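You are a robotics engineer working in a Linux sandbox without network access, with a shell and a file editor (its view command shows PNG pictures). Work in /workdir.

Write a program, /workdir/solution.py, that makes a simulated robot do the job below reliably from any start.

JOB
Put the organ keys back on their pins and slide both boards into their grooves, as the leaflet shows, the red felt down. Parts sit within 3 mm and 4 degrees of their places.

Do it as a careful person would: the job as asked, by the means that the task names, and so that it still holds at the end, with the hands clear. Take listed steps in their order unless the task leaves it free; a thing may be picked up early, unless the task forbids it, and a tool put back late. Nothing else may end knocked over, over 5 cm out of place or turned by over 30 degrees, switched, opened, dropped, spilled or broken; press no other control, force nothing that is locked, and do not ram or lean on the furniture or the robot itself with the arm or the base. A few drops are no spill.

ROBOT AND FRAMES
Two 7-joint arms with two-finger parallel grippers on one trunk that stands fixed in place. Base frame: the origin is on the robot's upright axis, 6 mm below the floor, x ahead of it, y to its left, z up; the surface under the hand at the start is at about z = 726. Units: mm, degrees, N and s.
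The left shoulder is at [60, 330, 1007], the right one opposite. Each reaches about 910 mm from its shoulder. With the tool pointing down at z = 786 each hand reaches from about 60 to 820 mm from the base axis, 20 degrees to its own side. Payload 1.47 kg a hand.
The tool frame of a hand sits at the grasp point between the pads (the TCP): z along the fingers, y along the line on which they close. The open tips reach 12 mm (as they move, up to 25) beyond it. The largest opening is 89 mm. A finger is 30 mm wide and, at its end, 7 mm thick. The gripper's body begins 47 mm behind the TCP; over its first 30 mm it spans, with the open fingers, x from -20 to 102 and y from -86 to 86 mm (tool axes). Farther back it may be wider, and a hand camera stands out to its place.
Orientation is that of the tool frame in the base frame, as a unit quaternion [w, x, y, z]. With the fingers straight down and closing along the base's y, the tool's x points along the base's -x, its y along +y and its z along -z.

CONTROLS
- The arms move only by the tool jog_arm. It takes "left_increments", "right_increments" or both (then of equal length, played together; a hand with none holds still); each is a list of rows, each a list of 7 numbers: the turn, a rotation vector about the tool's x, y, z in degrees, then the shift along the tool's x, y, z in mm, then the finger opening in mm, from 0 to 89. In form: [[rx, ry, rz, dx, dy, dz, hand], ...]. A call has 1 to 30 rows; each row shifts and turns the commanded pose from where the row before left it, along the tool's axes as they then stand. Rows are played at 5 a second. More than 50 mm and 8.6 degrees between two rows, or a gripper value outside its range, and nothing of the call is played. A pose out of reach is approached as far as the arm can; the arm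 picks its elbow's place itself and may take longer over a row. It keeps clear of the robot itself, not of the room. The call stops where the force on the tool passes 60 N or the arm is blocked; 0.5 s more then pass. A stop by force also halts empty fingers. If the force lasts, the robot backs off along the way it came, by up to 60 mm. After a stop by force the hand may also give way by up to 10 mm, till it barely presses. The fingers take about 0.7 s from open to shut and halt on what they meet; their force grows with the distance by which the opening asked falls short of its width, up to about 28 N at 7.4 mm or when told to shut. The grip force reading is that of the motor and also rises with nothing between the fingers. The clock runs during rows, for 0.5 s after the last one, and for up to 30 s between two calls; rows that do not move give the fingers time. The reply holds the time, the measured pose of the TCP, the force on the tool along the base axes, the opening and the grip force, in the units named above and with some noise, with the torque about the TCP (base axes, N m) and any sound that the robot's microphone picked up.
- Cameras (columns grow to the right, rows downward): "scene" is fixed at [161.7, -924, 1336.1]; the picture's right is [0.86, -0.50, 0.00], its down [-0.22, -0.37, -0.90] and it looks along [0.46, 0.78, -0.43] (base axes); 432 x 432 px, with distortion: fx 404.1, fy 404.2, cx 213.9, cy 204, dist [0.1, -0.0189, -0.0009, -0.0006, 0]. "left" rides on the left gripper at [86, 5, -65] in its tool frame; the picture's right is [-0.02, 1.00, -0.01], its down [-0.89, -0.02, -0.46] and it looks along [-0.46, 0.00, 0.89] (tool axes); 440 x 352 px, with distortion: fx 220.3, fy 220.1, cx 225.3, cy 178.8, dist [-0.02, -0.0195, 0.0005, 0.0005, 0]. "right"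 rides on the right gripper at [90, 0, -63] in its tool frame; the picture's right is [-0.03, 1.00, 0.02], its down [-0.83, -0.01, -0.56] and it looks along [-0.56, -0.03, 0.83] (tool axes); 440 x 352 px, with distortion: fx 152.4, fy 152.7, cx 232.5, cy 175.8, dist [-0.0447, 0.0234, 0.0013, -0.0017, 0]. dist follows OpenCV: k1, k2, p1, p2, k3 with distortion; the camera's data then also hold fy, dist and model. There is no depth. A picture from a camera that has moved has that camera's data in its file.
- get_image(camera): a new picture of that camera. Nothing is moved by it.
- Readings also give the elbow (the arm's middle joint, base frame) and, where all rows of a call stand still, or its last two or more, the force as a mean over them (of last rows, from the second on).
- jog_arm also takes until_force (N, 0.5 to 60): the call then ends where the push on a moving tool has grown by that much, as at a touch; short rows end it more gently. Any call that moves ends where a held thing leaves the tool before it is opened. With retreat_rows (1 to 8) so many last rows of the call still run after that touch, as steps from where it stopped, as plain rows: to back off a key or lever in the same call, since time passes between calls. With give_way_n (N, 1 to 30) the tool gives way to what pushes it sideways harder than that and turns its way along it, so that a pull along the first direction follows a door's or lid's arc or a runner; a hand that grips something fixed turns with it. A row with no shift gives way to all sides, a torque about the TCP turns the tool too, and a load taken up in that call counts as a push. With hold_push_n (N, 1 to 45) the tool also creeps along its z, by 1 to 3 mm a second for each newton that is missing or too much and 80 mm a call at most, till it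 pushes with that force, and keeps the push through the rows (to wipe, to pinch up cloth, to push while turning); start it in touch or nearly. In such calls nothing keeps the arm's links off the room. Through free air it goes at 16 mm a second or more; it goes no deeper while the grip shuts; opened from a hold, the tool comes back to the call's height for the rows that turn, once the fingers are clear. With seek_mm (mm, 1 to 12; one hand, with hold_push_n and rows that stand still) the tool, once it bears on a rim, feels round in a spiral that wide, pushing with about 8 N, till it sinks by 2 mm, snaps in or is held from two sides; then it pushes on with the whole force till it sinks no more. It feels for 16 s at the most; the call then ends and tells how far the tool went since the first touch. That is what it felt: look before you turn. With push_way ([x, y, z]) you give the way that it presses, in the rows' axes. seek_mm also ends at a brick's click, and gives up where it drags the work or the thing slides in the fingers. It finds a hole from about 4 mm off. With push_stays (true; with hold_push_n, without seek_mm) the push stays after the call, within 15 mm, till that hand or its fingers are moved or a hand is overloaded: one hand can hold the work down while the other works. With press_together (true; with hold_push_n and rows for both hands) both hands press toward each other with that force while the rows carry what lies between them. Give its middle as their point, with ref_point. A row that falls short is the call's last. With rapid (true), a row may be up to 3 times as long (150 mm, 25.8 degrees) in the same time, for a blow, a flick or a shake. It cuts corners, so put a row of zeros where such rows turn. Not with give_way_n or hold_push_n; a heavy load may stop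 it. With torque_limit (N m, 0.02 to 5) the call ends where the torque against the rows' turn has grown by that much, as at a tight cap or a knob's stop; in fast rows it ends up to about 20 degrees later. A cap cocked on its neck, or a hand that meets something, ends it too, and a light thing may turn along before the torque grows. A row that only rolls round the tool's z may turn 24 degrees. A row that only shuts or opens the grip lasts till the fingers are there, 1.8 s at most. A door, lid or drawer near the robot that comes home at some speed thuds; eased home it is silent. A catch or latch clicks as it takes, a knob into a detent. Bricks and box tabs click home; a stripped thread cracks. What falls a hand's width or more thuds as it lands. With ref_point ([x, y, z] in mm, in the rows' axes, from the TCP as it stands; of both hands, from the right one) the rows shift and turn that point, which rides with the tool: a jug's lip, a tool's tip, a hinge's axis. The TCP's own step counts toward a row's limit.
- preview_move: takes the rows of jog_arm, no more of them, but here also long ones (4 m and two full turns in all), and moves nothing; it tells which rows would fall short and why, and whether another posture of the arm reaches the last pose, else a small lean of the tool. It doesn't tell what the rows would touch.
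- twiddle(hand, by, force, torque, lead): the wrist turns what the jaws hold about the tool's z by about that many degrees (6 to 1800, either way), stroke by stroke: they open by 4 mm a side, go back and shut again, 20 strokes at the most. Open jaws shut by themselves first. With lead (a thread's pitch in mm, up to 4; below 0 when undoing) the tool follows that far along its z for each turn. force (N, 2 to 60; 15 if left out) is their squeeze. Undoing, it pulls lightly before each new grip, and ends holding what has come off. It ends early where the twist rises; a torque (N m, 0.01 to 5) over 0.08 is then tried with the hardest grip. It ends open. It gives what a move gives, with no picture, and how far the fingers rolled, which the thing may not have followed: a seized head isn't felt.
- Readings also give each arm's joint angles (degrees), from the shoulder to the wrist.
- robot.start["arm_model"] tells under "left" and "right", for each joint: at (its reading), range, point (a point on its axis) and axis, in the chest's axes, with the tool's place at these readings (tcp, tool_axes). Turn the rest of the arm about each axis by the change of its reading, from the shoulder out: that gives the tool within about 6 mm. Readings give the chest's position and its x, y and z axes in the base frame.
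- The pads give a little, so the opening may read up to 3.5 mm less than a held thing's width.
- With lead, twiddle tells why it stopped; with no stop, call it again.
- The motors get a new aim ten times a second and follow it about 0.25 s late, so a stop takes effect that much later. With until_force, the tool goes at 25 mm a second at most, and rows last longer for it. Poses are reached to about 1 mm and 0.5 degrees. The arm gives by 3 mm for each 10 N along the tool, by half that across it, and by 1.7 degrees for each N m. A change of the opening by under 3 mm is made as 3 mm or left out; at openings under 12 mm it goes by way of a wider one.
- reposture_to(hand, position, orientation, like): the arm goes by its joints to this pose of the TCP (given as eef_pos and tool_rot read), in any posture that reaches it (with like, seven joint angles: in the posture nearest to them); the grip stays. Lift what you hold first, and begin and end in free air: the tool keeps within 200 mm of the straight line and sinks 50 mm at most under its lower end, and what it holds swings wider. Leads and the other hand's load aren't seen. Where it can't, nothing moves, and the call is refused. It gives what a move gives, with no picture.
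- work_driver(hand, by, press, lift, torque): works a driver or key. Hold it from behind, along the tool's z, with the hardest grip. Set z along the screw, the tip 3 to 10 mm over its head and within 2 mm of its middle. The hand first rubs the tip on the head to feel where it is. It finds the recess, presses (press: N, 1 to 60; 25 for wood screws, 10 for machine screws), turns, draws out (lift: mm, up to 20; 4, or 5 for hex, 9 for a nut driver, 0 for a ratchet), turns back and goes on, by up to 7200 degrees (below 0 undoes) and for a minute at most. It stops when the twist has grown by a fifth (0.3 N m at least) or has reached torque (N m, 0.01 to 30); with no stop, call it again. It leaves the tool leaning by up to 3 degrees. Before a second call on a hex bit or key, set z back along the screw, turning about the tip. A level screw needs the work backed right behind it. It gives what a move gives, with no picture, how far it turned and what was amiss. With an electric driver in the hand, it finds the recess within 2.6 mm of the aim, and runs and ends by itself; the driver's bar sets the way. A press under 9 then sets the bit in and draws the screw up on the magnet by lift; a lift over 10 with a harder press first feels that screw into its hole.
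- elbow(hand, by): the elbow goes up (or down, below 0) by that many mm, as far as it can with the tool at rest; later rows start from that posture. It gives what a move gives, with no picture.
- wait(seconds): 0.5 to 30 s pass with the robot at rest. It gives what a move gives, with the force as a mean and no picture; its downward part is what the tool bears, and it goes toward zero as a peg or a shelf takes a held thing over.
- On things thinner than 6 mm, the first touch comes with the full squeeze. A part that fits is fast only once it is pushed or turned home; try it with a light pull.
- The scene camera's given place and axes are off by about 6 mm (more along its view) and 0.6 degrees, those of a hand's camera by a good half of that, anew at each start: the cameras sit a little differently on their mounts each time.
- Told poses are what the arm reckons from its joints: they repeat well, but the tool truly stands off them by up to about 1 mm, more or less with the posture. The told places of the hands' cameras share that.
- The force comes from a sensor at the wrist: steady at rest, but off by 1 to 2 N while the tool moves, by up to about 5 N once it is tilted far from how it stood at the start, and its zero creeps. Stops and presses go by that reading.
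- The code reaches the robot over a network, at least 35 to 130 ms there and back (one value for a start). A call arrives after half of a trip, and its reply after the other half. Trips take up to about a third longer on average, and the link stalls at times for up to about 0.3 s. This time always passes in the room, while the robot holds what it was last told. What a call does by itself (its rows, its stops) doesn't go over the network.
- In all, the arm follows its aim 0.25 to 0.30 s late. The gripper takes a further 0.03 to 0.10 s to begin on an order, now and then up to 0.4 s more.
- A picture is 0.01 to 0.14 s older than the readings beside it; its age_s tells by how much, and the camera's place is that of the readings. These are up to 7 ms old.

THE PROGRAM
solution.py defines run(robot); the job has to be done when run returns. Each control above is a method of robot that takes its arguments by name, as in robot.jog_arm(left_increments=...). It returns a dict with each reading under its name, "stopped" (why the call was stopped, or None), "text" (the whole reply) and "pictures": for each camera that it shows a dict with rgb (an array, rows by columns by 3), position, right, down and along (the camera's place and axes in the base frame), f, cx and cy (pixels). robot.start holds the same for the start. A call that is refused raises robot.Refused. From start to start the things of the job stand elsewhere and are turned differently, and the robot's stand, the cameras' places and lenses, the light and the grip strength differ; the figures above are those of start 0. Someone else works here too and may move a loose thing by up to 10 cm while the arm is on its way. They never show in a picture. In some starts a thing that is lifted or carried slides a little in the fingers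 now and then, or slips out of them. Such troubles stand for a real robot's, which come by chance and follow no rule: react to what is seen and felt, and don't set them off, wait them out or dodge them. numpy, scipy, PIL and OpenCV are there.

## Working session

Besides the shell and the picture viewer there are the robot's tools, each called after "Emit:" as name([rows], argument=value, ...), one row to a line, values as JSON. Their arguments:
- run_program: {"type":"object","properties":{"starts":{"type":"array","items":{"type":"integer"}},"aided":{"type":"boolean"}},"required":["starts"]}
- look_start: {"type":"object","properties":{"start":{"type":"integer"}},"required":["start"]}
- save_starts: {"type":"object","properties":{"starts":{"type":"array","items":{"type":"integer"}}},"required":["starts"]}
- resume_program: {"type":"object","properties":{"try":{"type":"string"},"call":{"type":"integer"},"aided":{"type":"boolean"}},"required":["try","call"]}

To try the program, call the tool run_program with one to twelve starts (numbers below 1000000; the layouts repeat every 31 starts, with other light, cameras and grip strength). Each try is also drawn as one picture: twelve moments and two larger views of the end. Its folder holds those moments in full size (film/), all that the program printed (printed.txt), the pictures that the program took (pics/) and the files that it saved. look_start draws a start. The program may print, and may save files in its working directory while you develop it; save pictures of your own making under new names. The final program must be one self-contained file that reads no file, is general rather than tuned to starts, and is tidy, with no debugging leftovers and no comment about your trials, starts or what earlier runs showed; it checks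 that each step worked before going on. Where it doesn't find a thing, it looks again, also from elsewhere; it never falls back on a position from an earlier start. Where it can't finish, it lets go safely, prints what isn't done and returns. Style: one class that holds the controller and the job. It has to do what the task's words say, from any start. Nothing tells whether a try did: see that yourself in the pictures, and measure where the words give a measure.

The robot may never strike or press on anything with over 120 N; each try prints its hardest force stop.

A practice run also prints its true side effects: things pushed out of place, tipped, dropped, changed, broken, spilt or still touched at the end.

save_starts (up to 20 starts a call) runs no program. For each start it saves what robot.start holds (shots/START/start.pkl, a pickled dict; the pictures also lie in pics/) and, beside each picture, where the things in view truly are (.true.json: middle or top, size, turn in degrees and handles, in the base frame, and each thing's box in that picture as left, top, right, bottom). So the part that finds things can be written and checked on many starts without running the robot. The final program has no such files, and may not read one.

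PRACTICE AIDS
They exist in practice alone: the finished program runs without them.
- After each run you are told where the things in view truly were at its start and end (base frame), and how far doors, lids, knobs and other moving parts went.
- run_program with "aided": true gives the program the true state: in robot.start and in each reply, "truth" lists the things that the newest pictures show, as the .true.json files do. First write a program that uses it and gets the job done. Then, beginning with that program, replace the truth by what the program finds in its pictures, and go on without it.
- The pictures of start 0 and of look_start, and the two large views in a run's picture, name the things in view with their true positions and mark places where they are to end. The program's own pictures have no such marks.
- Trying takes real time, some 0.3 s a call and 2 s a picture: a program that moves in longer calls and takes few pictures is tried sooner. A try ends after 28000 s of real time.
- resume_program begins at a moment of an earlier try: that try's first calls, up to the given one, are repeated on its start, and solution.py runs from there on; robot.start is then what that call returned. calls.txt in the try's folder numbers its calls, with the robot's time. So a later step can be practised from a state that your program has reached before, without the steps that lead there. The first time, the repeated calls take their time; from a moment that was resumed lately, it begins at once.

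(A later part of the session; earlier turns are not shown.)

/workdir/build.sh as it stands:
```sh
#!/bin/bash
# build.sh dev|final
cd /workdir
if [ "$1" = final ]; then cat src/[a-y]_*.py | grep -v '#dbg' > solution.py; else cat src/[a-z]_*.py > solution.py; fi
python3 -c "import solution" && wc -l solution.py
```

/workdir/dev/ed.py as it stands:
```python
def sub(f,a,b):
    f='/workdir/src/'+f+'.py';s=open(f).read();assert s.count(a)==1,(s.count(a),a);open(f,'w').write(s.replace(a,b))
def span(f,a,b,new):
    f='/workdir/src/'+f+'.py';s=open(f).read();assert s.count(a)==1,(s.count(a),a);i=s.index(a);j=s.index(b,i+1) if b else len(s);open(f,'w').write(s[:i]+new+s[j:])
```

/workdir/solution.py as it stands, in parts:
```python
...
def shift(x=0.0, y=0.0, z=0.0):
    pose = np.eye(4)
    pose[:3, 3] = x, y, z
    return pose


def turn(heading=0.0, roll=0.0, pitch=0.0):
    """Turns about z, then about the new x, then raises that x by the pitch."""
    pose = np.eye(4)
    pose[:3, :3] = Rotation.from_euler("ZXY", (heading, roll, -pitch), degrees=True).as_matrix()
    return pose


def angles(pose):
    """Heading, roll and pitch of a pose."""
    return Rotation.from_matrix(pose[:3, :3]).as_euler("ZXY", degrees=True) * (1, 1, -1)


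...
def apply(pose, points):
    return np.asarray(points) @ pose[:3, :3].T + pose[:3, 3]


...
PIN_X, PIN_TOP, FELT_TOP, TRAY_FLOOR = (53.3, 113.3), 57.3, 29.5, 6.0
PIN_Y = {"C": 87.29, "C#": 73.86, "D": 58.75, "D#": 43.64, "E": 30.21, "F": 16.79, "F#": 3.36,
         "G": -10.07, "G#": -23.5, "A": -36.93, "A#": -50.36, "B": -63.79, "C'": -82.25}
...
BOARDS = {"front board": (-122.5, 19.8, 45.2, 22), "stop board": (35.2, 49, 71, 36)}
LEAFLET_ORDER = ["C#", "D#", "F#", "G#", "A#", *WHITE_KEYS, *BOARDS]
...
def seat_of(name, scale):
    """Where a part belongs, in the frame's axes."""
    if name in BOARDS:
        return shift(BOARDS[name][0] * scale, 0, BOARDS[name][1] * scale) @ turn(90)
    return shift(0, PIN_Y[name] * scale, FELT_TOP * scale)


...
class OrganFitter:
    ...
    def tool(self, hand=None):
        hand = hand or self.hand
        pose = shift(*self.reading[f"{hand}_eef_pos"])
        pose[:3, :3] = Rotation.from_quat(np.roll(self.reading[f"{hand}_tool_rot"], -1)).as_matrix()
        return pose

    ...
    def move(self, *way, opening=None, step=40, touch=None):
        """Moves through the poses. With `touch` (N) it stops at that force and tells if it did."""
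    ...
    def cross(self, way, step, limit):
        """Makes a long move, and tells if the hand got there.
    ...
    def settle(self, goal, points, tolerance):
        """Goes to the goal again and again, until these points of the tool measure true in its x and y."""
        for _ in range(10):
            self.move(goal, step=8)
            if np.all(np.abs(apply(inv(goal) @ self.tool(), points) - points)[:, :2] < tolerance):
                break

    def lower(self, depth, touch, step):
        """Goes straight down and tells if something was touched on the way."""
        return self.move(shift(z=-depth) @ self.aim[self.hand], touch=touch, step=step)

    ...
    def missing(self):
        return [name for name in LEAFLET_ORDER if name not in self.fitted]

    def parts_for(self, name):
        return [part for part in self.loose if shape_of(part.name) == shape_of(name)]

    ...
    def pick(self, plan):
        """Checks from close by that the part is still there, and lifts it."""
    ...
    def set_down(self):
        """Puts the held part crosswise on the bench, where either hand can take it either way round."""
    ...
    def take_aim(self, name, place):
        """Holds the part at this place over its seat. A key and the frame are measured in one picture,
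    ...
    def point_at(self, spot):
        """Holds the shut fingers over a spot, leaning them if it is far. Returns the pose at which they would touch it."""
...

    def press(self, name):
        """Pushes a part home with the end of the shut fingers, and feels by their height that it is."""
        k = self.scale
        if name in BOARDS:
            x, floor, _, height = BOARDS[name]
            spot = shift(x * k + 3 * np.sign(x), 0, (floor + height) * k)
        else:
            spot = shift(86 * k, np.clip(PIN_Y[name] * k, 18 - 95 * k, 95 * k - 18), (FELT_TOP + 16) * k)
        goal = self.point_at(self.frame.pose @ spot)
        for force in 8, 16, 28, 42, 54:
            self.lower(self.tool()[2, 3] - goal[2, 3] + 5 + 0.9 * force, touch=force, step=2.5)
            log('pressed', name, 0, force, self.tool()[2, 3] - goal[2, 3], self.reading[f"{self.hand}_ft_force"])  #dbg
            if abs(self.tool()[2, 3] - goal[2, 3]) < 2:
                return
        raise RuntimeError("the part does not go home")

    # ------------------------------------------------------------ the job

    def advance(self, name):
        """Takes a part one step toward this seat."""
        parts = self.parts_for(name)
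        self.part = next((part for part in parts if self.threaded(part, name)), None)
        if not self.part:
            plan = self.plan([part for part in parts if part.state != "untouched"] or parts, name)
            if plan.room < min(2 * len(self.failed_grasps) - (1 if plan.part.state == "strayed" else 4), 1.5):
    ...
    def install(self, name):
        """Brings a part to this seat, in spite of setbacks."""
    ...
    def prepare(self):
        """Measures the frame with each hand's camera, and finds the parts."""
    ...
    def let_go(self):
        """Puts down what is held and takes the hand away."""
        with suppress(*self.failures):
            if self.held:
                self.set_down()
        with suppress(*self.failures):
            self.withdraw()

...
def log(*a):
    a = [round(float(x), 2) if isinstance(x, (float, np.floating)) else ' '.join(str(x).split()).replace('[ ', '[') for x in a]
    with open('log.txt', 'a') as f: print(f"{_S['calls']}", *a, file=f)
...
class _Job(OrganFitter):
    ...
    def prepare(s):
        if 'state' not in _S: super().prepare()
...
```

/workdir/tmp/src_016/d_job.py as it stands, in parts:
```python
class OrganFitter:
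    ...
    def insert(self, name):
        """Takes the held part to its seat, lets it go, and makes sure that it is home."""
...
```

```bash
cd /workdir && cat > tmp/e10.py <<'EOF'
def raw(job, d):
    h = job.hand; T = job.aim[h]
    row = [0, 0, 0, *map(float, T[:3, :3].T @ d), job.opening[h]]
    job.reading = job.robot.jog_arm(**{f"{h}_increments": [row] + [[0] * 6 + [job.opening[h]]] * 4})
    job.aim[h] = shift(*d) @ T
    if job.held: job.held.pose = job.tool() @ job.grip
def wrench(job):
    return np.array(job.reading[f"{job.hand}_ft_force"]), 1000 * np.array(job.reading[f"{job.hand}_moment"])
def exp(job):
    job.prepare()
    name = "C'"
    plan = job.plan(job.parts_for(name), name); job.pick(plan)
    while plan.target != 'seat':
        job.set_down(); plan = job.plan(job.parts_for(name), name); job.pick(plan)
    points, entry = job.entry(name)
    job.take_aim(name, shift(z=job.frame.high[2] + 13 - seat_of(name, job.scale)[2, 3]))
    for seatname, pitch, roll in ("C'", -1.5, 0), ("C'", 2, 0), ("C'", 0, 4), ("C'", 0, -4), ("B", -1.5, 0):
        slope = shift(83) @ turn(0, roll, pitch) @ shift(-83)
        job.take_aim(seatname, shift(z=entry + 9) @ slope)
        seat = job.seat(seatname); R = seat[:3, :3].T
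        job.settle(seat @ shift(z=entry + 3) @ slope @ inv(job.grip), apply(job.grip, points), (0.6, 0.4))
        raw(job, np.zeros(3)); F0, M0 = wrench(job); top = job.aim[job.hand]
        log('X variant', seatname, pitch, roll, 'tcp', apply(inv(seat), job.tool()[:3, 3]))
        for i in range(14):
            raw(job, np.array([0, 0, -2.0 if i else -5]))
            F, M = wrench(job); F, M = R @ (F - F0), R @ (M - M0)
            rel = inv(seat) @ job.held.pose
            M = M + np.cross(apply(inv(job.held.pose), job.tool()[:3, 3]), F)
            log('X rise83', apply(rel, (83, 0, 0)).round(1), angles(rel).round(1), 'F', F.round(1), 'M', M.round(), 'at', np.array([-M[1], M[0]]) // max(F[2], 0.1) * (F[2] > 1))
            if F[2] > 9 or apply(rel, (0, 0, 0))[2] < 12: break
        job.aim[job.hand] = job.tool()
        job.move(shift(z=22) @ job.tool(), step=3)
    job.let_go()
EOF
./build.sh dev; cat tmp/e10.py >> solution.py
```

```text
1411 solution.py
```

Emit:
run_program(starts=[73], aided=true)

```text
start 73: the program ran to its end; ended at 311 s after 169 calls; force stops 1, the hardest at 71 N; side effects: octave top is still touched; picture: runs/033_start73/film.png
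truly, at the start (base frame, mm): key frame middle [640.0, 43.0, 756.0], turned -101.0 degrees; white organ key middle [769.0, 395.0, 734.0], turned 72.0 degrees; black organ key middle [661.0, -132.0, 740.0], turned 95.0 degrees; white organ key middle [736.0, 289.0, 734.0], turned 70.0 degrees; black organ key middle [676.0, -189.0, 740.0], turned -84.0 degrees; white organ key middle [671.0, -340.0, 734.0], turned -85.0 degrees; white organ key middle [700.0, 198.0, 734.0], turned 70.0 degrees; black organ key middle [813.0, -254.0, 740.0], turned -175.0 degrees; white organ key middle [776.0, 434.0, 734.0], turned 71.0 degrees; black organ key middle [679.0, -254.0, 740.0], turned 97.0 degrees; white organ key middle [715.0, 257.0, 734.0], turned 71.0 degrees; black organ key middle [876.0, 255.0, 740.0], turned 156.0 degrees; white organ key middle [756.0, 344.0, 734.0], turned 67.0 degrees; white organ key middle [676.0, -387.0, 734.0], turned -84.0 degrees; low front board middle [684.0, -218.0, 736.0], turned 5.0 degrees; felted stop board middle [680.0, -296.0, 743.0], turned 6.0 degrees
truly, at the end (base frame, mm): key frame middle [432.0, -398.0, 769.0], turned -83.0 degrees; white organ key middle [775.0, 410.0, 734.0], turned 71.0 degrees; black organ key middle [661.0, -132.0, 740.0], turned 95.0 degrees; white organ key middle [740.0, 305.0, 734.0], turned 69.0 degrees; black organ key middle [676.0, -189.0, 740.0], turned -84.0 degrees; white organ key middle [672.0, -339.0, 734.0], turned -85.0 degrees; white organ key middle [702.0, 214.0, 734.0], turned 69.0 degrees; black organ key middle [813.0, -254.0, 740.0], turned -175.0 degrees; white organ key middle [782.0, 449.0, 734.0], turned 70.0 degrees; black organ key middle [679.0, -254.0, 740.0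], turned 97.0 degrees; white organ key middle [718.0, 273.0, 734.0], turned 70.0 degrees; black organ key middle [880.0, 268.0, 740.0], turned 155.0 degrees; white organ key middle [761.0, 359.0, 734.0], turned 66.0 degrees; white organ key middle [453.0, -431.0, 982.0], turned -91.0 degrees; low front board middle [684.0, -218.0, 736.0], turned 5.0 degrees; felted stop board middle [680.0, -296.0, 743.0], turned 6.0 degrees
```

```bash
cd /workdir && grep -a -e ' X ' -e 'frame fit' -e 'held fit' runs/033_start73/log.txt | cut -c1-150 | head -70
```

```text
73 held fit 0.68 0.68 [-0.71 0.31 0.08] [-0.04 -0.01 0. ]
73 frame fit 0.45 [0.1 -0.2] 0.13
75 held fit 0.65 0.65 [-0.05 0.03 -0.11] [0.02 -0.01 -0.06]
75 frame fit 0.4 [0.26 -0.07] 0.01
78 X variant C' -1.5 0 tcp [-7.04 -0.63 67.83]
79 X rise83 [83.2 0.3 25.5] [0.2 0. -1.6] F [0. -0.2 0.3] M [34. 19. 2.] at [-0. 0.]
80 X rise83 [83.3 0.1 23.1] [0.2 0. -1.6] F [0.3 0.3 0.2] M [-47. 54. -12.] at [-0. -0.]
81 X rise83 [83.4 0. 21. ] [0.2 0. -1.6] F [0.4 -0.5 0.4] M [14. -14. -6.] at [0. 0.]
82 X rise83 [83.4 0. 21.2] [0.2 -0.1 -1.5] F [-0.8 -1.7 3.5] M [3. 72. 13.] at [-21. 0.]
83 X rise83 [83.4 0.1 21.1] [-0. -0. -1.3] F [-2.3 -2.3 6.2] M [3. -74. -82.] at [11. 0.]
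84 X rise83 [83.6 0.4 20.4] [-0. -0. -1.3] F [-2.8 -2.8 7.4] M [0. -86. -109.] at [11. 0.]
85 X rise83 [83.2 0.7 19.1] [-0. 0.1 -1.2] F [-2.1 -1.5 7.8] M [-50. -77. -129.] at [9. -7.]
86 X rise83 [82.9 0.8 16.3] [-0.1 -0. -1.3] F [-3.1 -2.7 7.7] M [-16. -73. -169.] at [9. -3.]
87 X rise83 [83. 0.5 15. ] [-0.2 0.1 -1.3] F [-3. -1.6 7.7] M [-43. -27. -158.] at [3. -6.]
88 X rise83 [83.1 0.6 12.5] [-0.1 -0.1 -1.4] F [-3.2 -1.5 8. ] M [-39. -61. -189.] at [7. -5.]
89 X rise83 [83.1 0.7 10.9] [-0. 0.1 -1.3] F [-3.6 -1.8 8.4] M [-31. -64. -187.] at [7. -4.]
90 X rise83 [83. 0.8 8.8] [-0.1 -0.1 -1.4] F [-4.4 -3.5 9.2] M [22. -5. -193.] at [0. 2.]
93 held fit 0.54 0.54 [0.34 -0.01 -0.1 ] [-0.09 -0.01 -0.2 ]
93 frame fit 0.42 [-0.02 -0.17] 0.03
95 X variant C' 2 0 tcp [-9.91 -0.47 60.93]
96 X rise83 [82.9 0.2 24.5] [0.1 0.2 2.2] F [-0.1 -0.1 -0. ] M [14. -1. -9.] at [0. 0.]
97 X rise83 [82.9 -0. 22.4] [0.1 0.2 2.2] F [0.2 0. 0.2] M [-15. 26. -0.] at [-0. -0.]
98 X rise83 [83. 0.2 21.2] [0.1 0.2 2.2] F [-0. 0.1 2.3] M [-44. 12. -21.] at [-6. -19.]
99 X rise83 [83. 0.2 21.1] [0.1 0.2 2.2] F [-1.1 -0.9 4.6] M [-23. 14. -3.] at [-3. -6.]
100 X rise83 [83.1 0.2 21. ] [-0. 0.1 2.4] F [-2.4 -1.9 7.1] M [-12. -117. -45.] at [16. -2.]
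101 X rise83 [83.1 0.4 19. ] [-0.2 0.2 2.5] F [-2.7 -1.6 7.6] M [-29. -133. -117.] at [17. -4.]
102 X rise83 [83.1 0.2 17.4] [-0.2 0.2 2.5] F [-1.7 -0.2 7.5] M [-94. -124. -109.] at [16. -13.]
103 X rise83 [83.6 0.1 16.2] [-0.2 0.2 2.5] F [-1.8 -0.2 7.7] M [-60. -140. -109.] at [18. -8.]
104 X rise83 [83.4 -0.1 12.6] [-0. 0.1 2.2] F [-1.3 0.1 7.1] M [-139. -30. -51.] at [4. -20.]
107 held fit 0.44 0.29 [-2.47 -0.28 -1.04] [-0.18 -0.04 -8.85]
107 frame fit 0.4 [-1.32 -0.01] -0.35
110 X variant C' 0 4 tcp [-11.69 -1.91 64.23]
111 X rise83 [82.3 -0.5 24.7] [-0.2 4. -0. ] F [-0.3 0.4 0.1] M [-28. -32. 6.] at [0. -0.]
112 X rise83 [82.3 -0.3 22.3] [-0.2 4. -0. ] F [-0.2 0.2 0.1] M [-23. -20. 18.] at [0. -0.]
113 X rise83 [82.3 -0.3 20.6] [-0.2 4. -0. ] F [-0.2 -0.2 0.1] M [28. -1. 13.] at [0. 0.]
114 X rise83 [82.6 -0.1 19. ] [-0.2 4. -0. ] F [0. 0. 0.] M [-14. 18. 10.] at [-0. -0.]
115 X rise83 [82.5 -0.4 17.1] [-0.2 4. -0. ] F [-0.2 0.5 0.7] M [-35. -63. 5.] at [0. -0.]
116 X rise83 [82.4 -0.3 17.1] [-0.2 4. -0. ] F [-1.6 -0.8 3.6] M [-58. -100. -31.] at [27. -17.]
117 X rise83 [82.2 0.1 13.6] [-0.2 3.9 0. ] F [-1.9 -1.2 3.3] M [-22. -131. -47.] at [39. -7.]
118 X rise83 [82.2 0.2 13.7] [-0.2 3.9 0.1] F [-3.8 -1.9 6.1] M [-58. -104. -38.] at [17. -10.]
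119 X rise83 [82.2 0.4 12.8] [-0.2 4. 0.2] F [-4.2 -2. 7.2] M [-78. -150. -97.] at [20. -11.]
120 X rise83 [82.4 0.6 12. ] [-0.2 3.8 0.1] F [-5.6 -4. 10.3] M [-46. -76. -84.] at [7. -5.]
123 held fit 0.43 0.36 [-1.19 0.08 0.37] [-0.04 -0.04 -5.87]
123 frame fit 0.43 [-0.35 0.09] -0.06
128 X variant C' 0 -4 tcp [-13.91 1.76 63.53]
129 X rise83 [83. 0.2 25.8] [-0. -3.7 0.2] F [-0.2 -0.1 -0.1] M [20. -35. 12.] at [0. 0.]
130 X rise83 [82.9 0.1 24.5] [-0. -3.7 0.2] F [-0.2 -0. 0.1] M [5. -25. 0.] at [0. 0.]
131 X rise83 [83.1 -0. 21.8] [-0. -3.7 0.2] F [-0.3 -0.5 0.2] M [84. -46. 26.] at [0. 0.]
132 X rise83 [83.3 0.1 20.3] [-0. -3.7 0.2] F [-0.4 -0.7 1.5] M [84. -51. 19.] at [34. 56.]
133 X rise83 [83.3 0.1 20.2] [-0. -3.7 0.2] F [-1.1 -1.8 4.1] M [91. 119. 35.] at [-30. 22.]
134 X rise83 [83.3 0.1 20.2] [-0.1 -3.8 0.5] F [-2.5 -2.5 6.4] M [44. -122. -66.] at [19. 6.]
135 X rise83 [83.3 -0. 19.5] [-0.2 -4.1 0.4] F [-2.3 -2. 7.7] M [10. -172. -214.] at [22. 1.]
136 X rise83 [83.4 -0.2 17.7] [-0.2 -4.1 0.4] F [-2.2 -2.4 8.3] M [50. -146. -208.] at [17. 6.]
137 X rise83 [83.6 -0.3 16. ] [-0.3 -4. 0.4] F [-2.3 -2.4 8.4] M [62. -156. -208.] at [18. 7.]
138 X rise83 [83.6 -0.8 13.9] [-0.3 -4. 0.4] F [-2.1 -1.9 8.3] M [-3. -149. -234.] at [17. -1.]
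139 X rise83 [83.5 -0.5 12.7] [-0.3 -4.3 0.2] F [-2.2 -3.8 11. ] M [-41. 78. -228.] at [-8. -4.]
142 held fit 0.46 0.46 [0.16 0.52 -0.11] [0.1 -0.02 -0.14]
142 frame fit 0.45 [-0.64 -0.44] -0.17
153 X variant B -1.5 0 tcp [-12.03 -0.83 65.73]
154 X rise83 [83.9 0. 25. ] [-0.2 0.2 -1.5] F [0.1 0.7 0.1] M [-30. -18. 60.] at [0. -0.]
155 X rise83 [84. -0.2 22.5] [-0.2 0.1 -1.5] F [0.1 0.4 -0.3] M [4. 13. 64.] at [-0. 0.]
156 X rise83 [84. 0.3 22. ] [-0.3 0.2 -1.5] F [-0.3 0.6 0.7] M [-23. -32. 12.] at [0. -0.]
157 X rise83 [84.1 0.3 22.1] [-0.4 0.1 -1.4] F [-1.5 -1. 4. ] M [-4. 131. 123.] at [-33. -2.]
158 X rise83 [84. -0. 22.] [-0.6 0.3 -1. ] F [-1.9 -0.3 5.6] M [-36. -144. -18.] at [25. -7.]
159 X rise83 [83.9 0.1 21.1] [-0.5 0.4 -0.9] F [-2.6 -0.8 7.7] M [-62. -126. -71.] at [16. -9.]
160 X rise83 [83.9 0.3 19.5] [-0.6 0.3 -0.9] F [-2.6 -1.6 7.8] M [67. -126. -59.] at [16. 8.]
161 X rise83 [83.7 0.4 18. ] [-0.6 0.3 -0.9] F [-2.7 -1.7 7.8] M [46. -124. -99.] at [15. 5.]
162 X rise83 [83.9 0.1 16. ] [-0.7 0.3 -0.9] F [-2.8 -1.9 7.7] M [53. -127. -136.] at [16. 6.]
163 X rise83 [83.6 0.5 13.5] [-0.6 0.3 -0.9] F [-2.9 -2. 7.9] M [29. -142. -144.] at [18. 3.]
164 X rise83 [83.6 0.7 11.9] [-0.6 0.3 -0.9] F [-2.9 -2. 7.9] M [31. -152. -134.] at [19. 3.]
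```

```bash
cd /workdir; sed -n 217,305p src/c_parts.py
```

```text
def within_reach(hand, tool):
    """The pose, shifted toward the shoulder or away from it if the arm could not stretch or fold so far."""
    for _ in range(200):
        spare, away = spare_reach(hand, tool), from_shoulder(hand, tool[:3, 3])[:2]
        if 5 <= spare <= 430:
            break
        tool = shift(*np.sign(spare - 5) * 3 * away / norm(away)) @ tool
    return tool


def arc(hand, start, goal):
    """A way between two poses that stays within reach."""
    return [within_reach(hand, pose) for pose in between(start, goal, 4)]


def strain(hand, tool):
    """A cost for stretching the arm and twisting its wrist; infinite beyond their limits."""
    away, spare = from_shoulder(hand, tool[:3, 3]), spare_reach(hand, tool)
    twist = abs(np.degrees(np.arctan2(tool[1, 0], tool[0, 0]) - np.arctan2(away[1], away[0])))
    if not 8 < spare < 420 or twist > 145 or tool[2, 2] > -0.58:
        return np.inf
    return max(35 - spare, 0) / 8 + max(twist - 110, 0) / 15


def finger_points(opening):
    """Points on the outside of the fingers and the gripper's body, in the tool frame."""
    half, tip = opening / 2, tip_length(opening)
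    points = [(x, half + y, tip - z) for x in (-15, -5, 5, 15) for y, z in product((0, 3.7, 7.5), (0, 7, 15))]
    points += [(x, half + y, tip - z) for x in (-9, 0, 9) for y, z in ((10.5, 8), (13.5, 8), (13.5, 20), (19, 37))]
    points += [(x, 60, -36) for x in (-15, 15)]
    points += [(x, y, -47) for x in (-20, 40, 100) for y in (0, 40)]
    return np.r_[points, np.multiply(points, (1, -1, 1))]


def clearance(points, bodies):
    """Least distance from the points to the bodies; negative if one lies inside."""
    least = np.inf
    for body in bodies:
        local = apply(inv(body.pose), points)
        local = local[np.all((local > body.low - 20) & (local < body.high + 20), 1), None]
        outside = np.maximum(body.boxes[:, :, 0] - local, local - body.boxes[:, :, 1])
        least = outside.max(2).min(initial=least)
    return least


def shape_of(name):
    """Keys of one shape can take each other's places."""
    return name if name in BOARDS else WHITE_KEYS.get(name, "black")


def far_places(name):
    """Two places along a part, far enough apart for a hand at each."""
    return (-72, 72) if name in BOARDS else (-42, 102)


def grasp(part, x, depth, way=0, pitch=0, roll=0):
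    """How to hold the part at x along it, with the fingertips this deep under its top."""
    boxes = part.boxes[(part.boxes[:, 0, 0] <= x) & (x <= part.boxes[:, 0, 1])]
    top = boxes[:, 2].max()
    sides = boxes[boxes[:, 2, 1] > top - depth, 1]
    y, half = (sides.min() + sides.max()) / 2, np.ptp(sides) / 2
    cos, sin = np.cos(np.radians(roll)), abs(np.sin(np.radians(roll)))
    over, under = half * cos + 6 * sin, (half + (depth - 6) * sin) / cos
    hold = (shift(x, y, top - 6) @ turn(way, roll)
            @ shift(0, np.sign(roll) * (over - under) / 2, 6 - depth + 9 * abs(np.sin(np.radians(pitch))))
            @ turn(pitch=pitch) @ DOWN @ shift(z=-tip_length(2 * half)))
    underside = list(product((x - 15, x + 15), (y - half, y + half), [boxes[:, 2].min()]))
    return SimpleNamespace(part=part, hold=hold, way=way, opening=over + under + 5, width=2 * half,
                           core=np.array([x, y, top - 9]), floor=apply(part.pose, underside)[:, 2].min())


def manners(part):
    """The ways worth trying to take a part: (cost, where to, arguments of grasp)."""
    board, black = part.name in BOARDS, shape_of(part.name) == "black"
    ways = {"bench": product(np.arange(part.low[0] + 14, part.high[0] - 8, 15), (7, 9.5, 12), (0, 180),
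                             (-25, -12, 0, 12, 25), (0, -12, 12, -22, 22, -30, 30, -38, 38, -46, 46))}
    if part.state == "benched" and part.tipped:
        ways["other hand"] = product(far_places(part.name), (7, 9.5), (0, 180), [0], [0])
    if part.state != "strayed" and not part.tipped:
        depth = 12 if part.name == "stop board" else 7.5 + black * part.high[2] * 13 / 29
        places = [(x if way else -x, way) for x in (0, 20, 40, 60) for way in (0, 180)] if board else [(-9, 0)]
        ways["seat"] = [(x, depth, way, pitch, 0) for x, way in places for pitch in range(0, 36, 5)]
    for target in ways:
        detour = (target == "bench") * (110 if part.state == "benched" else 10)
        for x, depth, way, pitch, roll in ways[target]:
            cost = abs(x - (0 if board else 14 if black else -9)) / 15 + abs(pitch) / 8 + abs(roll) / 4
            cost += max(12 - depth, 0) * (0.2 + 2 * abs(np.sin(np.radians(roll))))
            yield cost + detour, target, (part, x, depth, way, pitch, roll)
```

```bash
cd /workdir && cp -r src tmp/src_032 && cat > tmp/p.py <<'EOF'
import sys; sys.path.insert(0,'dev')
from ed import *
span('d_job','    def press(self, name):','    # ------------------------------------------------------------ the job','''    def push_down_to(self, *spot):
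        """Pushes with the shut fingers, harder each time, until a light push finds them at this spot of the frame."""
        height = self.point_at(self.frame.pose @ shift(*spot))[2, 3]
        for force in 8, 16, 8, 28, 8, 44, 8:
            self.lower(self.tool()[2, 3] - height + 5 + 0.9 * force, touch=force, step=2.5)
            log('pressed', self.part.name, 0, force, self.tool()[2, 3] - height, self.reading[f"{self.hand}_ft_force"], round(spot[0]))  #dbg
            if force == 8 and abs(self.tool()[2, 3] - height) < 2:
                return
            self.move(shift(z=8) @ self.tool())
        raise RuntimeError("the part does not go home")

    def press(self, name):
        """Pushes a part home, and feels by its height that it is."""
        k = self.scale
        if name in BOARDS:
            x, floor, _, height = BOARDS[name]
            return self.push_down_to(x * k + 3 * np.sign(x), 0, (floor + height) * k)
        y = PIN_Y[name] * k
        if name in ("C", "C'"):
            # The end keys sit tight and would tilt: their middle goes first, down to the cheek beside it.
            self.push_down_to(-4, np.sign(y) * (82 * k + 15), 48 * k)
        self.push_down_to(86 * k, np.clip(y, 18 - 95 * k, 95 * k - 18), (FELT_TOP + 16) * k)

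''')
EOF
python3 tmp/p.py && cat > tmp/e11.py <<'EOF'
def exp(job):
    job.prepare()
    for n in "C#", "C'", "C":
        LEAFLET_ORDER.remove(n); LEAFLET_ORDER.insert(0, n)
        job.install(n)
    job.let_go()
EOF
./build.sh dev; cat tmp/e11.py >> solution.py
```

```text
1418 solution.py
```

Emit:
run_program(starts=[73,49,45,37], aided=true)

```text
start 73: the program ran to its end; ended at 904 s after 386 calls; force stops 0; side effects: octave frame is still touched; picture: runs/034_start73/film.png
truly, at the start (base frame, mm): key frame middle [640.0, 43.0, 756.0], turned -101.0 degrees; white organ key middle [769.0, 395.0, 734.0], turned 72.0 degrees; black organ key middle [661.0, -132.0, 740.0], turned 95.0 degrees; white organ key middle [736.0, 289.0, 734.0], turned 70.0 degrees; black organ key middle [676.0, -189.0, 740.0], turned -84.0 degrees; white organ key middle [671.0, -340.0, 734.0], turned -85.0 degrees; white organ key middle [700.0, 198.0, 734.0], turned 70.0 degrees; black organ key middle [813.0, -254.0, 740.0], turned -175.0 degrees; white organ key middle [776.0, 434.0, 734.0], turned 71.0 degrees; black organ key middle [679.0, -254.0, 740.0], turned 97.0 degrees; white organ key middle [715.0, 257.0, 734.0], turned 71.0 degrees; black organ key middle [876.0, 255.0, 740.0], turned 156.0 degrees; white organ key middle [756.0, 344.0, 734.0], turned 67.0 degrees; white organ key middle [676.0, -387.0, 734.0], turned -84.0 degrees; low front board middle [684.0, -218.0, 736.0], turned 5.0 degrees; felted stop board middle [680.0, -296.0, 743.0], turned 6.0 degrees
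truly, at the end (base frame, mm): key frame middle [643.0, 41.0, 756.0], turned -99.0 degrees; white organ key middle [769.0, 395.0, 734.0], turned 72.0 degrees; black organ key middle [661.0, -132.0, 740.0], turned 95.0 degrees; white organ key middle [736.0, 289.0, 734.0], turned 70.0 degrees; black organ key middle [687.0, 108.0, 764.0], turned -99.0 degrees; white organ key middle [671.0, -340.0, 734.0], turned -85.0 degrees; white organ key middle [700.0, 198.0, 734.0], turned 70.0 degrees; black organ key middle [813.0, -254.0, 740.0], turned -175.0 degrees; white organ key middle [776.0, 434.0, 734.0], turned 71.0 degrees; black organ key middle [679.0, -254.0, 740.0], turned 97.0 degrees; white organ key middle [715.0, 257.0, 734.0], turned 71.0 degrees; black organ key middle [876.0, 255.0, 740.0], turned 156.0 degrees; white organ key middle [756.0, 344.0, 734.0], turned 67.0 degrees; white organ key middle [637.0, -39.0, 766.0], turned -100.0 degrees; low front board middle [684.0, -219.0, 736.0], turned 5.0 degrees; felted stop board middle [680.0, -296.0, 743.0], turned 6.0 degrees
EXC

start 49: the program ran to its end; ended at 1000 s after 415 calls; force stops 0; side effects: octave frame is still touched; picture: runs/034_start49/film.png
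truly, at the start (base frame, mm): key frame middle [696.0, -32.0, 756.0], turned -83.0 degrees; white organ key middle [626.0, 347.0, 733.0], turned 92.0 degrees; black organ key middle [675.0, -217.0, 739.0], turned 107.0 degrees; white organ key middle [638.0, 244.0, 733.0], turned 91.0 degrees; black organ key middle [700.0, -260.0, 739.0], turned 105.0 degrees; white organ key middle [705.0, -425.0, 733.0], turned -77.0 degrees; white organ key middle [643.0, 143.0, 733.0], turned 97.0 degrees; black organ key middle [846.0, -302.0, 739.0], turned -160.0 degrees; white organ key middle [612.0, 390.0, 733.0], turned 97.0 degrees; black organ key middle [692.0, -342.0, 739.0], turned 101.0 degrees; white organ key middle [646.0, 185.0, 733.0], turned 100.0 degrees; black organ key middle [707.0, -386.0, 739.0], turned 93.0 degrees; white organ key middle [625.0, 300.0, 733.0], turned 92.0 degrees; white organ key middle [716.0, -474.0, 733.0], turned 103.0 degrees; low front board middle [701.0, -295.0, 735.0], turned 13.0 degrees; felted stop board middle [785.0, 286.0, 742.0], turned 97.0 degrees
truly, at the end (base frame, mm): key frame middle [703.0, -31.0, 756.0], turned -81.0 degrees; black organ key middle [725.0, 51.0, 764.0], turned -81.0 degrees; white organ key middle [638.0, 244.0, 733.0], turned 91.0 degrees; black organ key middle [700.0, -260.0, 739.0], turned 105.0 degrees; white organ key middle [704.0, -425.0, 733.0], turned -77.0 degrees; white organ key middle [643.0, 143.0, 733.0], turned 97.0 degrees; black organ key middle [845.0, -302.0, 739.0], turned -160.0 degrees; black organ key middle [692.0, -342.0, 739.0], turned 101.0 degrees; white organ key middle [646.0, 185.0, 733.0], turned 100.0 degrees; black organ key middle [707.0, -386.0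, 739.0], turned 93.0 degrees; white organ key middle [625.0, 300.0, 733.0], turned 92.0 degrees; white organ key middle [725.0, -116.0, 766.0], turned -81.0 degrees; low front board middle [701.0, -295.0, 735.0], turned 13.0 degrees; felted stop board middle [785.0, 286.0, 742.0], turned 97.0 degrees; black key tray middle [718.0, -343.0, 724.0], turned -77.0 degrees; keyboard leaflet middle [964.0, 8.0, 840.0], turned -82.0 degrees
EXC

start 45: the program ran to its end; ended at 1060 s after 448 calls; force stops 0; side effects: the hand isn't clear of octave frame; picture: runs/034_start45/film.png
truly, at the start (base frame, mm): key frame middle [614.0, -94.0, 761.0], turned -90.0 degrees; white organ key middle [618.0, 288.0, 741.0], turned 80.0 degrees; black organ key middle [759.0, -402.0, 746.0], turned 169.0 degrees; white organ key middle [600.0, 197.0, 741.0], turned 85.0 degrees; black organ key middle [776.0, 191.0, 746.0], turned -9.0 degrees; white organ key middle [596.0, -472.0, 741.0], turned 91.0 degrees; white organ key middle [597.0, 92.0, 741.0], turned 86.0 degrees; black organ key middle [633.0, -334.0, 746.0], turned 88.0 degrees; white organ key middle [605.0, 362.0, 741.0], turned 86.0 degrees; black organ key middle [611.0, -381.0, 746.0], turned 103.0 degrees; white organ key middle [595.0, 147.0, 741.0], turned 85.0 degrees; black organ key middle [630.0, -428.0, 746.0], turned 91.0 degrees; white organ key middle [618.0, 239.0, 741.0], turned -101.0 degrees; white organ key middle [613.0, -513.0, 741.0], turned 92.0 degrees; low front board middle [615.0, -253.0, 743.0], turned -1.0 degrees; felted stop board middle [647.0, -300.0, 749.0], turned -9.0 degrees
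truly, at the end (base frame, mm): key frame middle [535.0, -100.0, 761.0], turned -90.0 degrees; white organ key middle [618.0, 288.0, 741.0], turned 80.0 degrees; black organ key middle [566.0, -31.0, 768.0], turned -90.0 degrees; white organ key middle [600.0, 197.0, 741.0], turned 85.0 degrees; black organ key middle [776.0, 191.0, 746.0], turned -9.0 degrees; white organ key middle [596.0, -472.0, 741.0], turned 91.0 degrees; white organ key middle [597.0, 92.0, 741.0], turned 86.0 degrees; black organ key middle [633.0, -334.0, 746.0], turned 88.0 degrees; white organ key middle [605.0, 362.0, 741.0], turned 86.0 degrees; black organ key middle [611.0, -381.0, 746.0], turned 103.0 degrees; white organ key middle [595.0, 147.0, 741.0], turned 85.0 degrees; black organ key middle [630.0, -428.0, 746.0], turned 91.0 degrees; white organ key middle [618.0, 239.0, 741.0], turned -101.0 degrees; white organ key middle [542.0, -177.0, 770.0], turned -90.0 degrees; low front board middle [615.0, -253.0, 743.0], turned -1.0 degrees; felted stop board middle [647.0, -300.0, 749.0], turned -9.0 degrees
EXC

start 37: the program ran to its end; ended at 996 s after 411 calls; force stops 0; side effects: the hand isn't clear of octave top; picture: runs/034_start37/film.png
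truly, at the start (base frame, mm): key frame middle [720.0, -7.0, 756.0], turned -93.0 degrees; white organ key middle [722.0, 363.0, 735.0], turned -94.0 degrees; black organ key middle [782.0, -300.0, 740.0], turned 178.0 degrees; white organ key middle [715.0, 280.0, 735.0], turned 82.0 degrees; black organ key middle [654.0, -224.0, 740.0], turned 78.0 degrees; white organ key middle [634.0, -395.0, 735.0], turned 88.0 degrees; white organ key middle [702.0, 165.0, 735.0], turned 79.0 degrees; black organ key middle [859.0, 282.0, 740.0], turned 173.0 degrees; white organ key middle [736.0, 400.0, 735.0], turned -99.0 degrees; black organ key middle [663.0, -305.0, 740.0], turned 86.0 degrees; white organ key middle [711.0, 211.0, 735.0], turned 75.0 degrees; black organ key middle [648.0, -340.0, 740.0], turned 85.0 degrees; white organ key middle [716.0, 316.0, 735.0], turned 82.0 degrees; white organ key middle [637.0, -443.0, 735.0], turned 87.0 degrees; low front board middle [670.0, -187.0, 737.0], turned -4.0 degrees; felted stop board middle [635.0, -264.0, 743.0], turned -4.0 degrees
truly, at the end (base frame, mm): key frame middle [721.0, -7.0, 756.0], turned -93.0 degrees; white organ key middle [722.0, 363.0, 735.0], turned -94.0 degrees; black organ key middle [782.0, -300.0, 740.0], turned 178.0 degrees; white organ key middle [715.0, 280.0, 735.0], turned 82.0 degrees; black organ key middle [654.0, -224.0, 740.0], turned 78.0 degrees; white organ key middle [634.0, -395.0, 735.0], turned 88.0 degrees; white organ key middle [702.0, 165.0, 735.0], turned 79.0 degrees; black organ key middle [859.0, 282.0, 740.0], turned 173.0 degrees; white organ key middle [736.0, 400.0, 735.0], turned -99.0 degrees; black organ key middle [756.0, 63.0, 763.0],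 turned -93.0 degrees; white organ key middle [711.0, 211.0, 735.0], turned 75.0 degrees; black organ key middle [648.0, -340.0, 740.0], turned 85.0 degrees; white organ key middle [716.0, 316.0, 735.0], turned 82.0 degrees; white organ key middle [724.0, -86.0, 765.0], turned -94.0 degrees; low front board middle [670.0, -187.0, 737.0], turned -4.0 degrees; felted stop board middle [635.0, -264.0, 743.0], turned -4.0 degrees
EXC
```

```bash
cd /workdir && for s in 73 49 45 37; do echo == $s; grep -a -e "seating C'" -e "pressed C'" -e "insert C'" -e TROUBLE runs/034_start$s/log.txt | head -12 | cut -c1-80; done
```

```text
== 73
107 insert C' at [0.18 -0.53 23.53] [-0.1 -0.38 -1.63]
111 seating C' 1.02 [18.11 20.7 ]
114 pressed C' 0 8 6.65 [-0.9, 0.2, 1.1] -4
116 pressed C' 0 16 6.55 [-0.4, 0.7, 0.9] -4
118 pressed C' 0 8 6.65 [-0.8, -0.2, 0.6] -4
120 pressed C' 0 28 6.75 [-1.3, -0.4, 1.9] -4
122 pressed C' 0 8 6.85 [-0.6, -0.3, 1.0] -4
124 pressed C' 0 44 7.25 [-1.8, -0.5, 3.6] -4
126 pressed C' 0 8 7.15 [-0.5, 0.1, 0.8] -4
127 TROUBLE C' the part does not go home
148 seating C' 0.95 [-8.45 23.64]
151 pressed C' 0 8 6.65 [-0.5, 0.2, 0.7] -4
== 49
136 insert C' at [-0.95 0.22 23.3 ] [0.05 0.17 -1.34]
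140 seating C' 0.9 [26.73 20.03]
143 pressed C' 0 8 6.33 [-0.7, 0.2, 1.4] -4
145 pressed C' 0 16 6.23 [-1.3, 0.4, 2.0] -4
147 pressed C' 0 8 6.43 [-0.8, 0.2, 1.0] -4
149 pressed C' 0 28 6.53 [0.1, 0.3, 1.7] -4
151 pressed C' 0 8 6.63 [-0.9, 0.4, 0.9] -4
153 pressed C' 0 44 6.63 [-3.7, -0.6, 3.5] -4
155 pressed C' 0 8 6.83 [-1.1, 0.5, 0.6] -4
156 TROUBLE C' the part does not go home
177 seating C' 0.94 [-4.39 22.48]
180 pressed C' 0 8 6.43 [-0.6, 0.5, 1.0] -4
== 45
141 insert C' at [-0.46 -0.07 21.37] [-0.2 -0.11 -1.41]
145 seating C' 1.15 [23.25 20. ]
152 pressed C' 0 8 12.53 [0.1, -0.5, -0.2] -4
154 pressed C' 0 16 6.23 [-0.3, -0.9, 1.7] -4
156 pressed C' 0 8 6.53 [-0.3, -0.7, 1.3] -4
158 pressed C' 0 28 6.13 [-0.8, -1.0, 2.1] -4
160 pressed C' 0 8 6.53 [0.1, -0.7, 0.9] -4
162 pressed C' 0 44 6.03 [-1.9, -1.2, 4.5] -4
164 pressed C' 0 8 6.33 [-0.3, -0.4, 1.2] -4
165 TROUBLE C' the part does not go home
190 seating C' 1.16 [-2.56 20.89]
193 pressed C' 0 8 6.43 [-0.3, -0.6, 0.9] -4
== 37
132 insert C' at [-0.49 0.61 23.24] [-0.02 0.05 -1.77]
136 seating C' 1.15 [26.08 18.61]
139 pressed C' 0 8 6.33 [-1.1, 0.0, 1.4] -4
141 pressed C' 0 16 6.43 [-1.0, -0.2, 1.5] -4
143 pressed C' 0 8 6.43 [-1.4, -0.1, 1.0] -4
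145 pressed C' 0 28 6.33 [-1.0, -0.3, 2.3] -4
147 pressed C' 0 8 6.43 [-0.9, -0.2, 1.4] -4
149 pressed C' 0 44 6.13 [-2.0, -0.5, 3.1] -4
151 pressed C' 0 8 6.33 [-0.9, 0.0, 1.2] -4
152 TROUBLE C' the part does not go home
173 seating C' 1.11 [-7.97 21.69]
176 pressed C' 0 8 6.23 [-0.8, 0.0, 1.7] -4
```

```bash
cd /workdir; cat > tmp/p.py <<'EOF'
import sys; sys.path.insert(0,'dev')
from ed import *
span('d_job','    def push_down_to(self, *spot):','    # ------------------------------------------------------------ the job','''    def push(self, spot, force):
        """Pushes down with the shut fingers, and tells how far from this spot of the frame they stop."""
        height = self.point_at(self.frame.pose @ shift(*spot))[2, 3]
        self.lower(self.tool()[2, 3] - height + 5 + 0.9 * force, touch=force, step=2.5)
        log('pressed', self.missing()[0], 0, force, self.tool()[2, 3] - height, self.reading[f"{self.hand}_ft_force"], round(spot[0]))  #dbg
        return abs(self.tool()[2, 3] - height)

    def press(self, name):
        """Pushes a part home, harder each time, until a light push finds it at its right height."""
        k = self.scale
        if name in BOARDS:
            x, floor, _, height = BOARDS[name]
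            spot = x * k + 3 * np.sign(x), 0, (floor + height) * k
        else:
            spot = 83 * k, np.clip(PIN_Y[name] * k, 18 - 95 * k, 95 * k - 18), (FELT_TOP + 16) * k
        for force in 8, 16, 8, 28, 8, 44, 8, 44, 8:
            left = self.push(spot, force)
            if name in ("C", "C'") and left < 15:
                # The end keys are tight and may sink tail first, so their middle is pushed too, down to the cheek.
                left = max(left, self.push((-4, np.sign(spot[1]) * (82 * k + 15), 48 * k), min(force, 16)))
            if force == 8 and left < 2:
                return
        raise RuntimeError("the part does not go home")

''')
EOF
python3 tmp/p.py && cat > tmp/e11.py <<'EOF'
def exp(job):
    job.prepare()
    for n in "C#", "C'", "C":
        LEAFLET_ORDER.remove(n); LEAFLET_ORDER.insert(0, n)
        job.install(n)
    job.let_go()
EOF
./build.sh dev; cat tmp/e11.py >> solution.py
```

```text
1419 solution.py
```

Emit:
run_program(starts=[73,49,45,37], aided=true)

```text
start 73: the program ran to its end; ended at 395 s after 189 calls; force stops 0; side effects: none; picture: runs/035_start73/film.png
truly, at the start (base frame, mm): key frame middle [640.0, 43.0, 756.0], turned -101.0 degrees; white organ key middle [769.0, 395.0, 734.0], turned 72.0 degrees; black organ key middle [661.0, -132.0, 740.0], turned 95.0 degrees; white organ key middle [736.0, 289.0, 734.0], turned 70.0 degrees; black organ key middle [676.0, -189.0, 740.0], turned -84.0 degrees; white organ key middle [671.0, -340.0, 734.0], turned -85.0 degrees; white organ key middle [700.0, 198.0, 734.0], turned 70.0 degrees; black organ key middle [813.0, -254.0, 740.0], turned -175.0 degrees; white organ key middle [776.0, 434.0, 734.0], turned 71.0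 degrees; black organ key middle [679.0, -254.0, 740.0], turned 97.0 degrees; white organ key middle [715.0, 257.0, 734.0], turned 71.0 degrees; black organ key middle [876.0, 255.0, 740.0], turned 156.0 degrees; white organ key middle [756.0, 344.0, 734.0], turned 67.0 degrees; white organ key middle [676.0, -387.0, 734.0], turned -84.0 degrees; low front board middle [684.0, -218.0, 736.0], turned 5.0 degrees; felted stop board middle [680.0, -296.0, 743.0], turned 6.0 degrees
truly, at the end (base frame, mm): key frame middle [640.0, 43.0, 756.0], turned -101.0 degrees; white organ key middle [769.0, 395.0, 734.0], turned 72.0 degrees; black organ key middle [661.0, -132.0, 740.0], turned 95.0 degrees; white organ key middle [736.0, 289.0, 734.0], turned 70.0 degrees; black organ key middle [685.0, 109.0, 764.0], turned -100.0 degrees; white organ key middle [671.0, -340.0, 734.0], turned -85.0 degrees; white organ key middle [661.0, 121.0, 758.0], turned -100.0 degrees; black organ key middle [813.0, -254.0, 740.0], turned -175.0 degrees; white organ key middle [776.0, 434.0, 734.0], turned 71.0 degrees; black organ key middle [679.0, -254.0, 740.0], turned 97.0 degrees; white organ key middle [715.0, 257.0, 734.0], turned 71.0 degrees; black organ key middle [876.0, 255.0, 740.0], turned 156.0 degrees; white organ key middle [756.0, 344.0, 734.0], turned 67.0 degrees; white organ key middle [632.0, -40.0, 758.0], turned -100.0 degrees; low front board middle [684.0, -218.0, 736.0], turned 5.0 degrees; felted stop board middle [680.0, -296.0, 743.0], turned 6.0 degrees

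start 49: the program ran to its end; ended at 609 s after 273 calls; force stops 0; side effects: none; picture: runs/035_start49/film.png
truly, at the start (base frame, mm): key frame middle [696.0, -32.0, 756.0], turned -83.0 degrees; white organ key middle [626.0, 347.0, 733.0], turned 92.0 degrees; black organ key middle [675.0, -217.0, 739.0], turned 107.0 degrees; white organ key middle [638.0, 244.0, 733.0], turned 91.0 degrees; black organ key middle [700.0, -260.0, 739.0], turned 105.0 degrees; white organ key middle [705.0, -425.0, 733.0], turned -77.0 degrees; white organ key middle [643.0, 143.0, 733.0], turned 97.0 degrees; black organ key middle [846.0, -302.0, 739.0], turned -160.0 degrees; white organ key middle [612.0, 390.0, 733.0], turned 97.0 degrees; black organ key middle [692.0, -342.0, 739.0], turned 101.0 degrees; white organ key middle [646.0, 185.0, 733.0], turned 100.0 degrees; black organ key middle [707.0, -386.0, 739.0], turned 93.0 degrees; white organ key middle [625.0, 300.0, 733.0], turned 92.0 degrees; white organ key middle [716.0, -474.0, 733.0], turned 103.0 degrees; low front board middle [701.0, -295.0, 735.0], turned 13.0 degrees; felted stop board middle [785.0, 286.0, 742.0], turned 97.0 degrees
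truly, at the end (base frame, mm): key frame middle [696.0, -32.0, 756.0], turned -83.0 degrees; white organ key middle [626.0, 347.0, 733.0], turned 92.0 degrees; black organ key middle [675.0, -217.0, 739.0], turned 107.0 degrees; white organ key middle [638.0, 244.0, 733.0], turned 91.0 degrees; black organ key middle [720.0, 51.0, 764.0], turned -82.0 degrees; white organ key middle [705.0, -425.0, 733.0], turned -77.0 degrees; white organ key middle [693.0, 55.0, 758.0], turned -82.0 degrees; black organ key middle [845.0, -302.0, 739.0], turned -160.0 degrees; white organ key middle [612.0, 390.0, 733.0], turned 97.0 degrees; black organ key middle [692.0, -342.0, 739.0], turned 101.0 degrees; white organ key middle [646.0, 185.0, 733.0], turned 100.0 degrees; black organ key middle [707.0, -386.0, 739.0], turned 93.0 degrees; white organ key middle [625.0, 300.0, 733.0], turned 92.0 degrees; white organ key middle [716.0, -117.0, 758.0], turned -82.0 degrees; low front board middle [701.0, -295.0, 735.0], turned 13.0 degrees; felted stop board middle [785.0, 286.0, 742.0], turned 97.0 degrees

start 45: the program ran to its end; ended at 410 s after 191 calls; force stops 0; side effects: none; picture: runs/035_start45/film.png
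truly, at the start (base frame, mm): key frame middle [614.0, -94.0, 761.0], turned -90.0 degrees; white organ key middle [618.0, 288.0, 741.0], turned 80.0 degrees; black organ key middle [759.0, -402.0, 746.0], turned 169.0 degrees; white organ key middle [600.0, 197.0, 741.0], turned 85.0 degrees; black organ key middle [776.0, 191.0, 746.0], turned -9.0 degrees; white organ key middle [596.0, -472.0, 741.0], turned 91.0 degrees; white organ key middle [597.0, 92.0, 741.0], turned 86.0 degrees; black organ key middle [633.0, -334.0, 746.0], turned 88.0 degrees; white organ key middle [605.0, 362.0, 741.0], turned 86.0 degrees; black organ key middle [611.0, -381.0, 746.0], turned 103.0 degrees; white organ key middle [595.0, 147.0, 741.0], turned 85.0 degrees; black organ key middle [630.0, -428.0, 746.0], turned 91.0 degrees; white organ key middle [618.0, 239.0, 741.0], turned -101.0 degrees; white organ key middle [613.0, -513.0, 741.0], turned 92.0 degrees; low front board middle [615.0, -253.0, 743.0], turned -1.0 degrees; felted stop board middle [647.0, -300.0, 749.0], turned -9.0 degrees
truly, at the end (base frame, mm): key frame middle [614.0, -94.0, 761.0], turned -90.0 degrees; white organ key middle [618.0, 288.0, 741.0], turned 80.0 degrees; black organ key middle [644.0, -25.0, 768.0], turned -89.0 degrees; white organ key middle [600.0, 197.0, 741.0], turned 85.0 degrees; black organ key middle [776.0, 191.0, 746.0], turned -9.0 degrees; white organ key middle [596.0, -472.0, 741.0], turned 91.0 degrees; white organ key middle [621.0, -16.0, 763.0], turned -90.0 degrees; black organ key middle [633.0, -334.0, 746.0], turned 88.0 degrees; white organ key middle [605.0, 362.0, 741.0], turned 86.0 degrees; black organ key middle [611.0, -381.0, 746.0],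 turned 103.0 degrees; white organ key middle [595.0, 147.0, 741.0], turned 85.0 degrees; black organ key middle [630.0, -428.0, 746.0], turned 91.0 degrees; white organ key middle [618.0, 239.0, 741.0], turned -101.0 degrees; white organ key middle [622.0, -171.0, 763.0], turned -90.0 degrees; low front board middle [615.0, -253.0, 743.0], turned -1.0 degrees; felted stop board middle [647.0, -300.0, 749.0], turned -9.0 degrees

start 37: the program ran to its end; ended at 492 s after 221 calls; force stops 0; side effects: none; picture: runs/035_start37/film.png
truly, at the start (base frame, mm): key frame middle [720.0, -7.0, 756.0], turned -93.0 degrees; white organ key middle [722.0, 363.0, 735.0], turned -94.0 degrees; black organ key middle [782.0, -300.0, 740.0], turned 178.0 degrees; white organ key middle [715.0, 280.0, 735.0], turned 82.0 degrees; black organ key middle [654.0, -224.0, 740.0], turned 78.0 degrees; white organ key middle [634.0, -395.0, 735.0], turned 88.0 degrees; white organ key middle [702.0, 165.0, 735.0], turned 79.0 degrees; black organ key middle [859.0, 282.0, 740.0], turned 173.0 degrees; white organ key middle [736.0, 400.0, 735.0], turned -99.0 degrees; black organ key middle [663.0, -305.0, 740.0], turned 86.0 degrees; white organ key middle [711.0, 211.0, 735.0], turned 75.0 degrees; black organ key middle [648.0, -340.0, 740.0], turned 85.0 degrees; white organ key middle [716.0, 316.0, 735.0], turned 82.0 degrees; white organ key middle [637.0, -443.0, 735.0], turned 87.0 degrees; low front board middle [670.0, -187.0, 737.0], turned -4.0 degrees; felted stop board middle [635.0, -264.0, 743.0], turned -4.0 degrees
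truly, at the end (base frame, mm): key frame middle [720.0, -7.0, 756.0], turned -93.0 degrees; white organ key middle [732.0, 73.0, 758.0], turned -93.0 degrees; black organ key middle [782.0, -300.0, 740.0], turned 178.0 degrees; white organ key middle [715.0, 280.0, 735.0], turned 82.0 degrees; black organ key middle [654.0, -224.0, 740.0], turned 78.0 degrees; white organ key middle [634.0, -395.0, 735.0], turned 88.0 degrees; white organ key middle [702.0, 165.0, 735.0], turned 79.0 degrees; black organ key middle [859.0, 282.0, 740.0], turned 173.0 degrees; white organ key middle [736.0, 400.0, 735.0], turned -99.0 degrees; black organ key middle [757.0, 63.0, 763.0], turned -93.0 degrees; white organ key middle [711.0, 211.0, 735.0], turned 75.0 degrees; black organ key middle [648.0, -340.0, 740.0], turned 85.0 degrees; white organ key middle [716.0, 316.0, 735.0], turned 82.0 degrees; white organ key middle [724.0, -87.0, 758.0], turned -93.0 degrees; low front board middle [670.0, -187.0, 737.0], turned -4.0 degrees; felted stop board middle [635.0, -264.0, 743.0], turned -4.0 degrees
```

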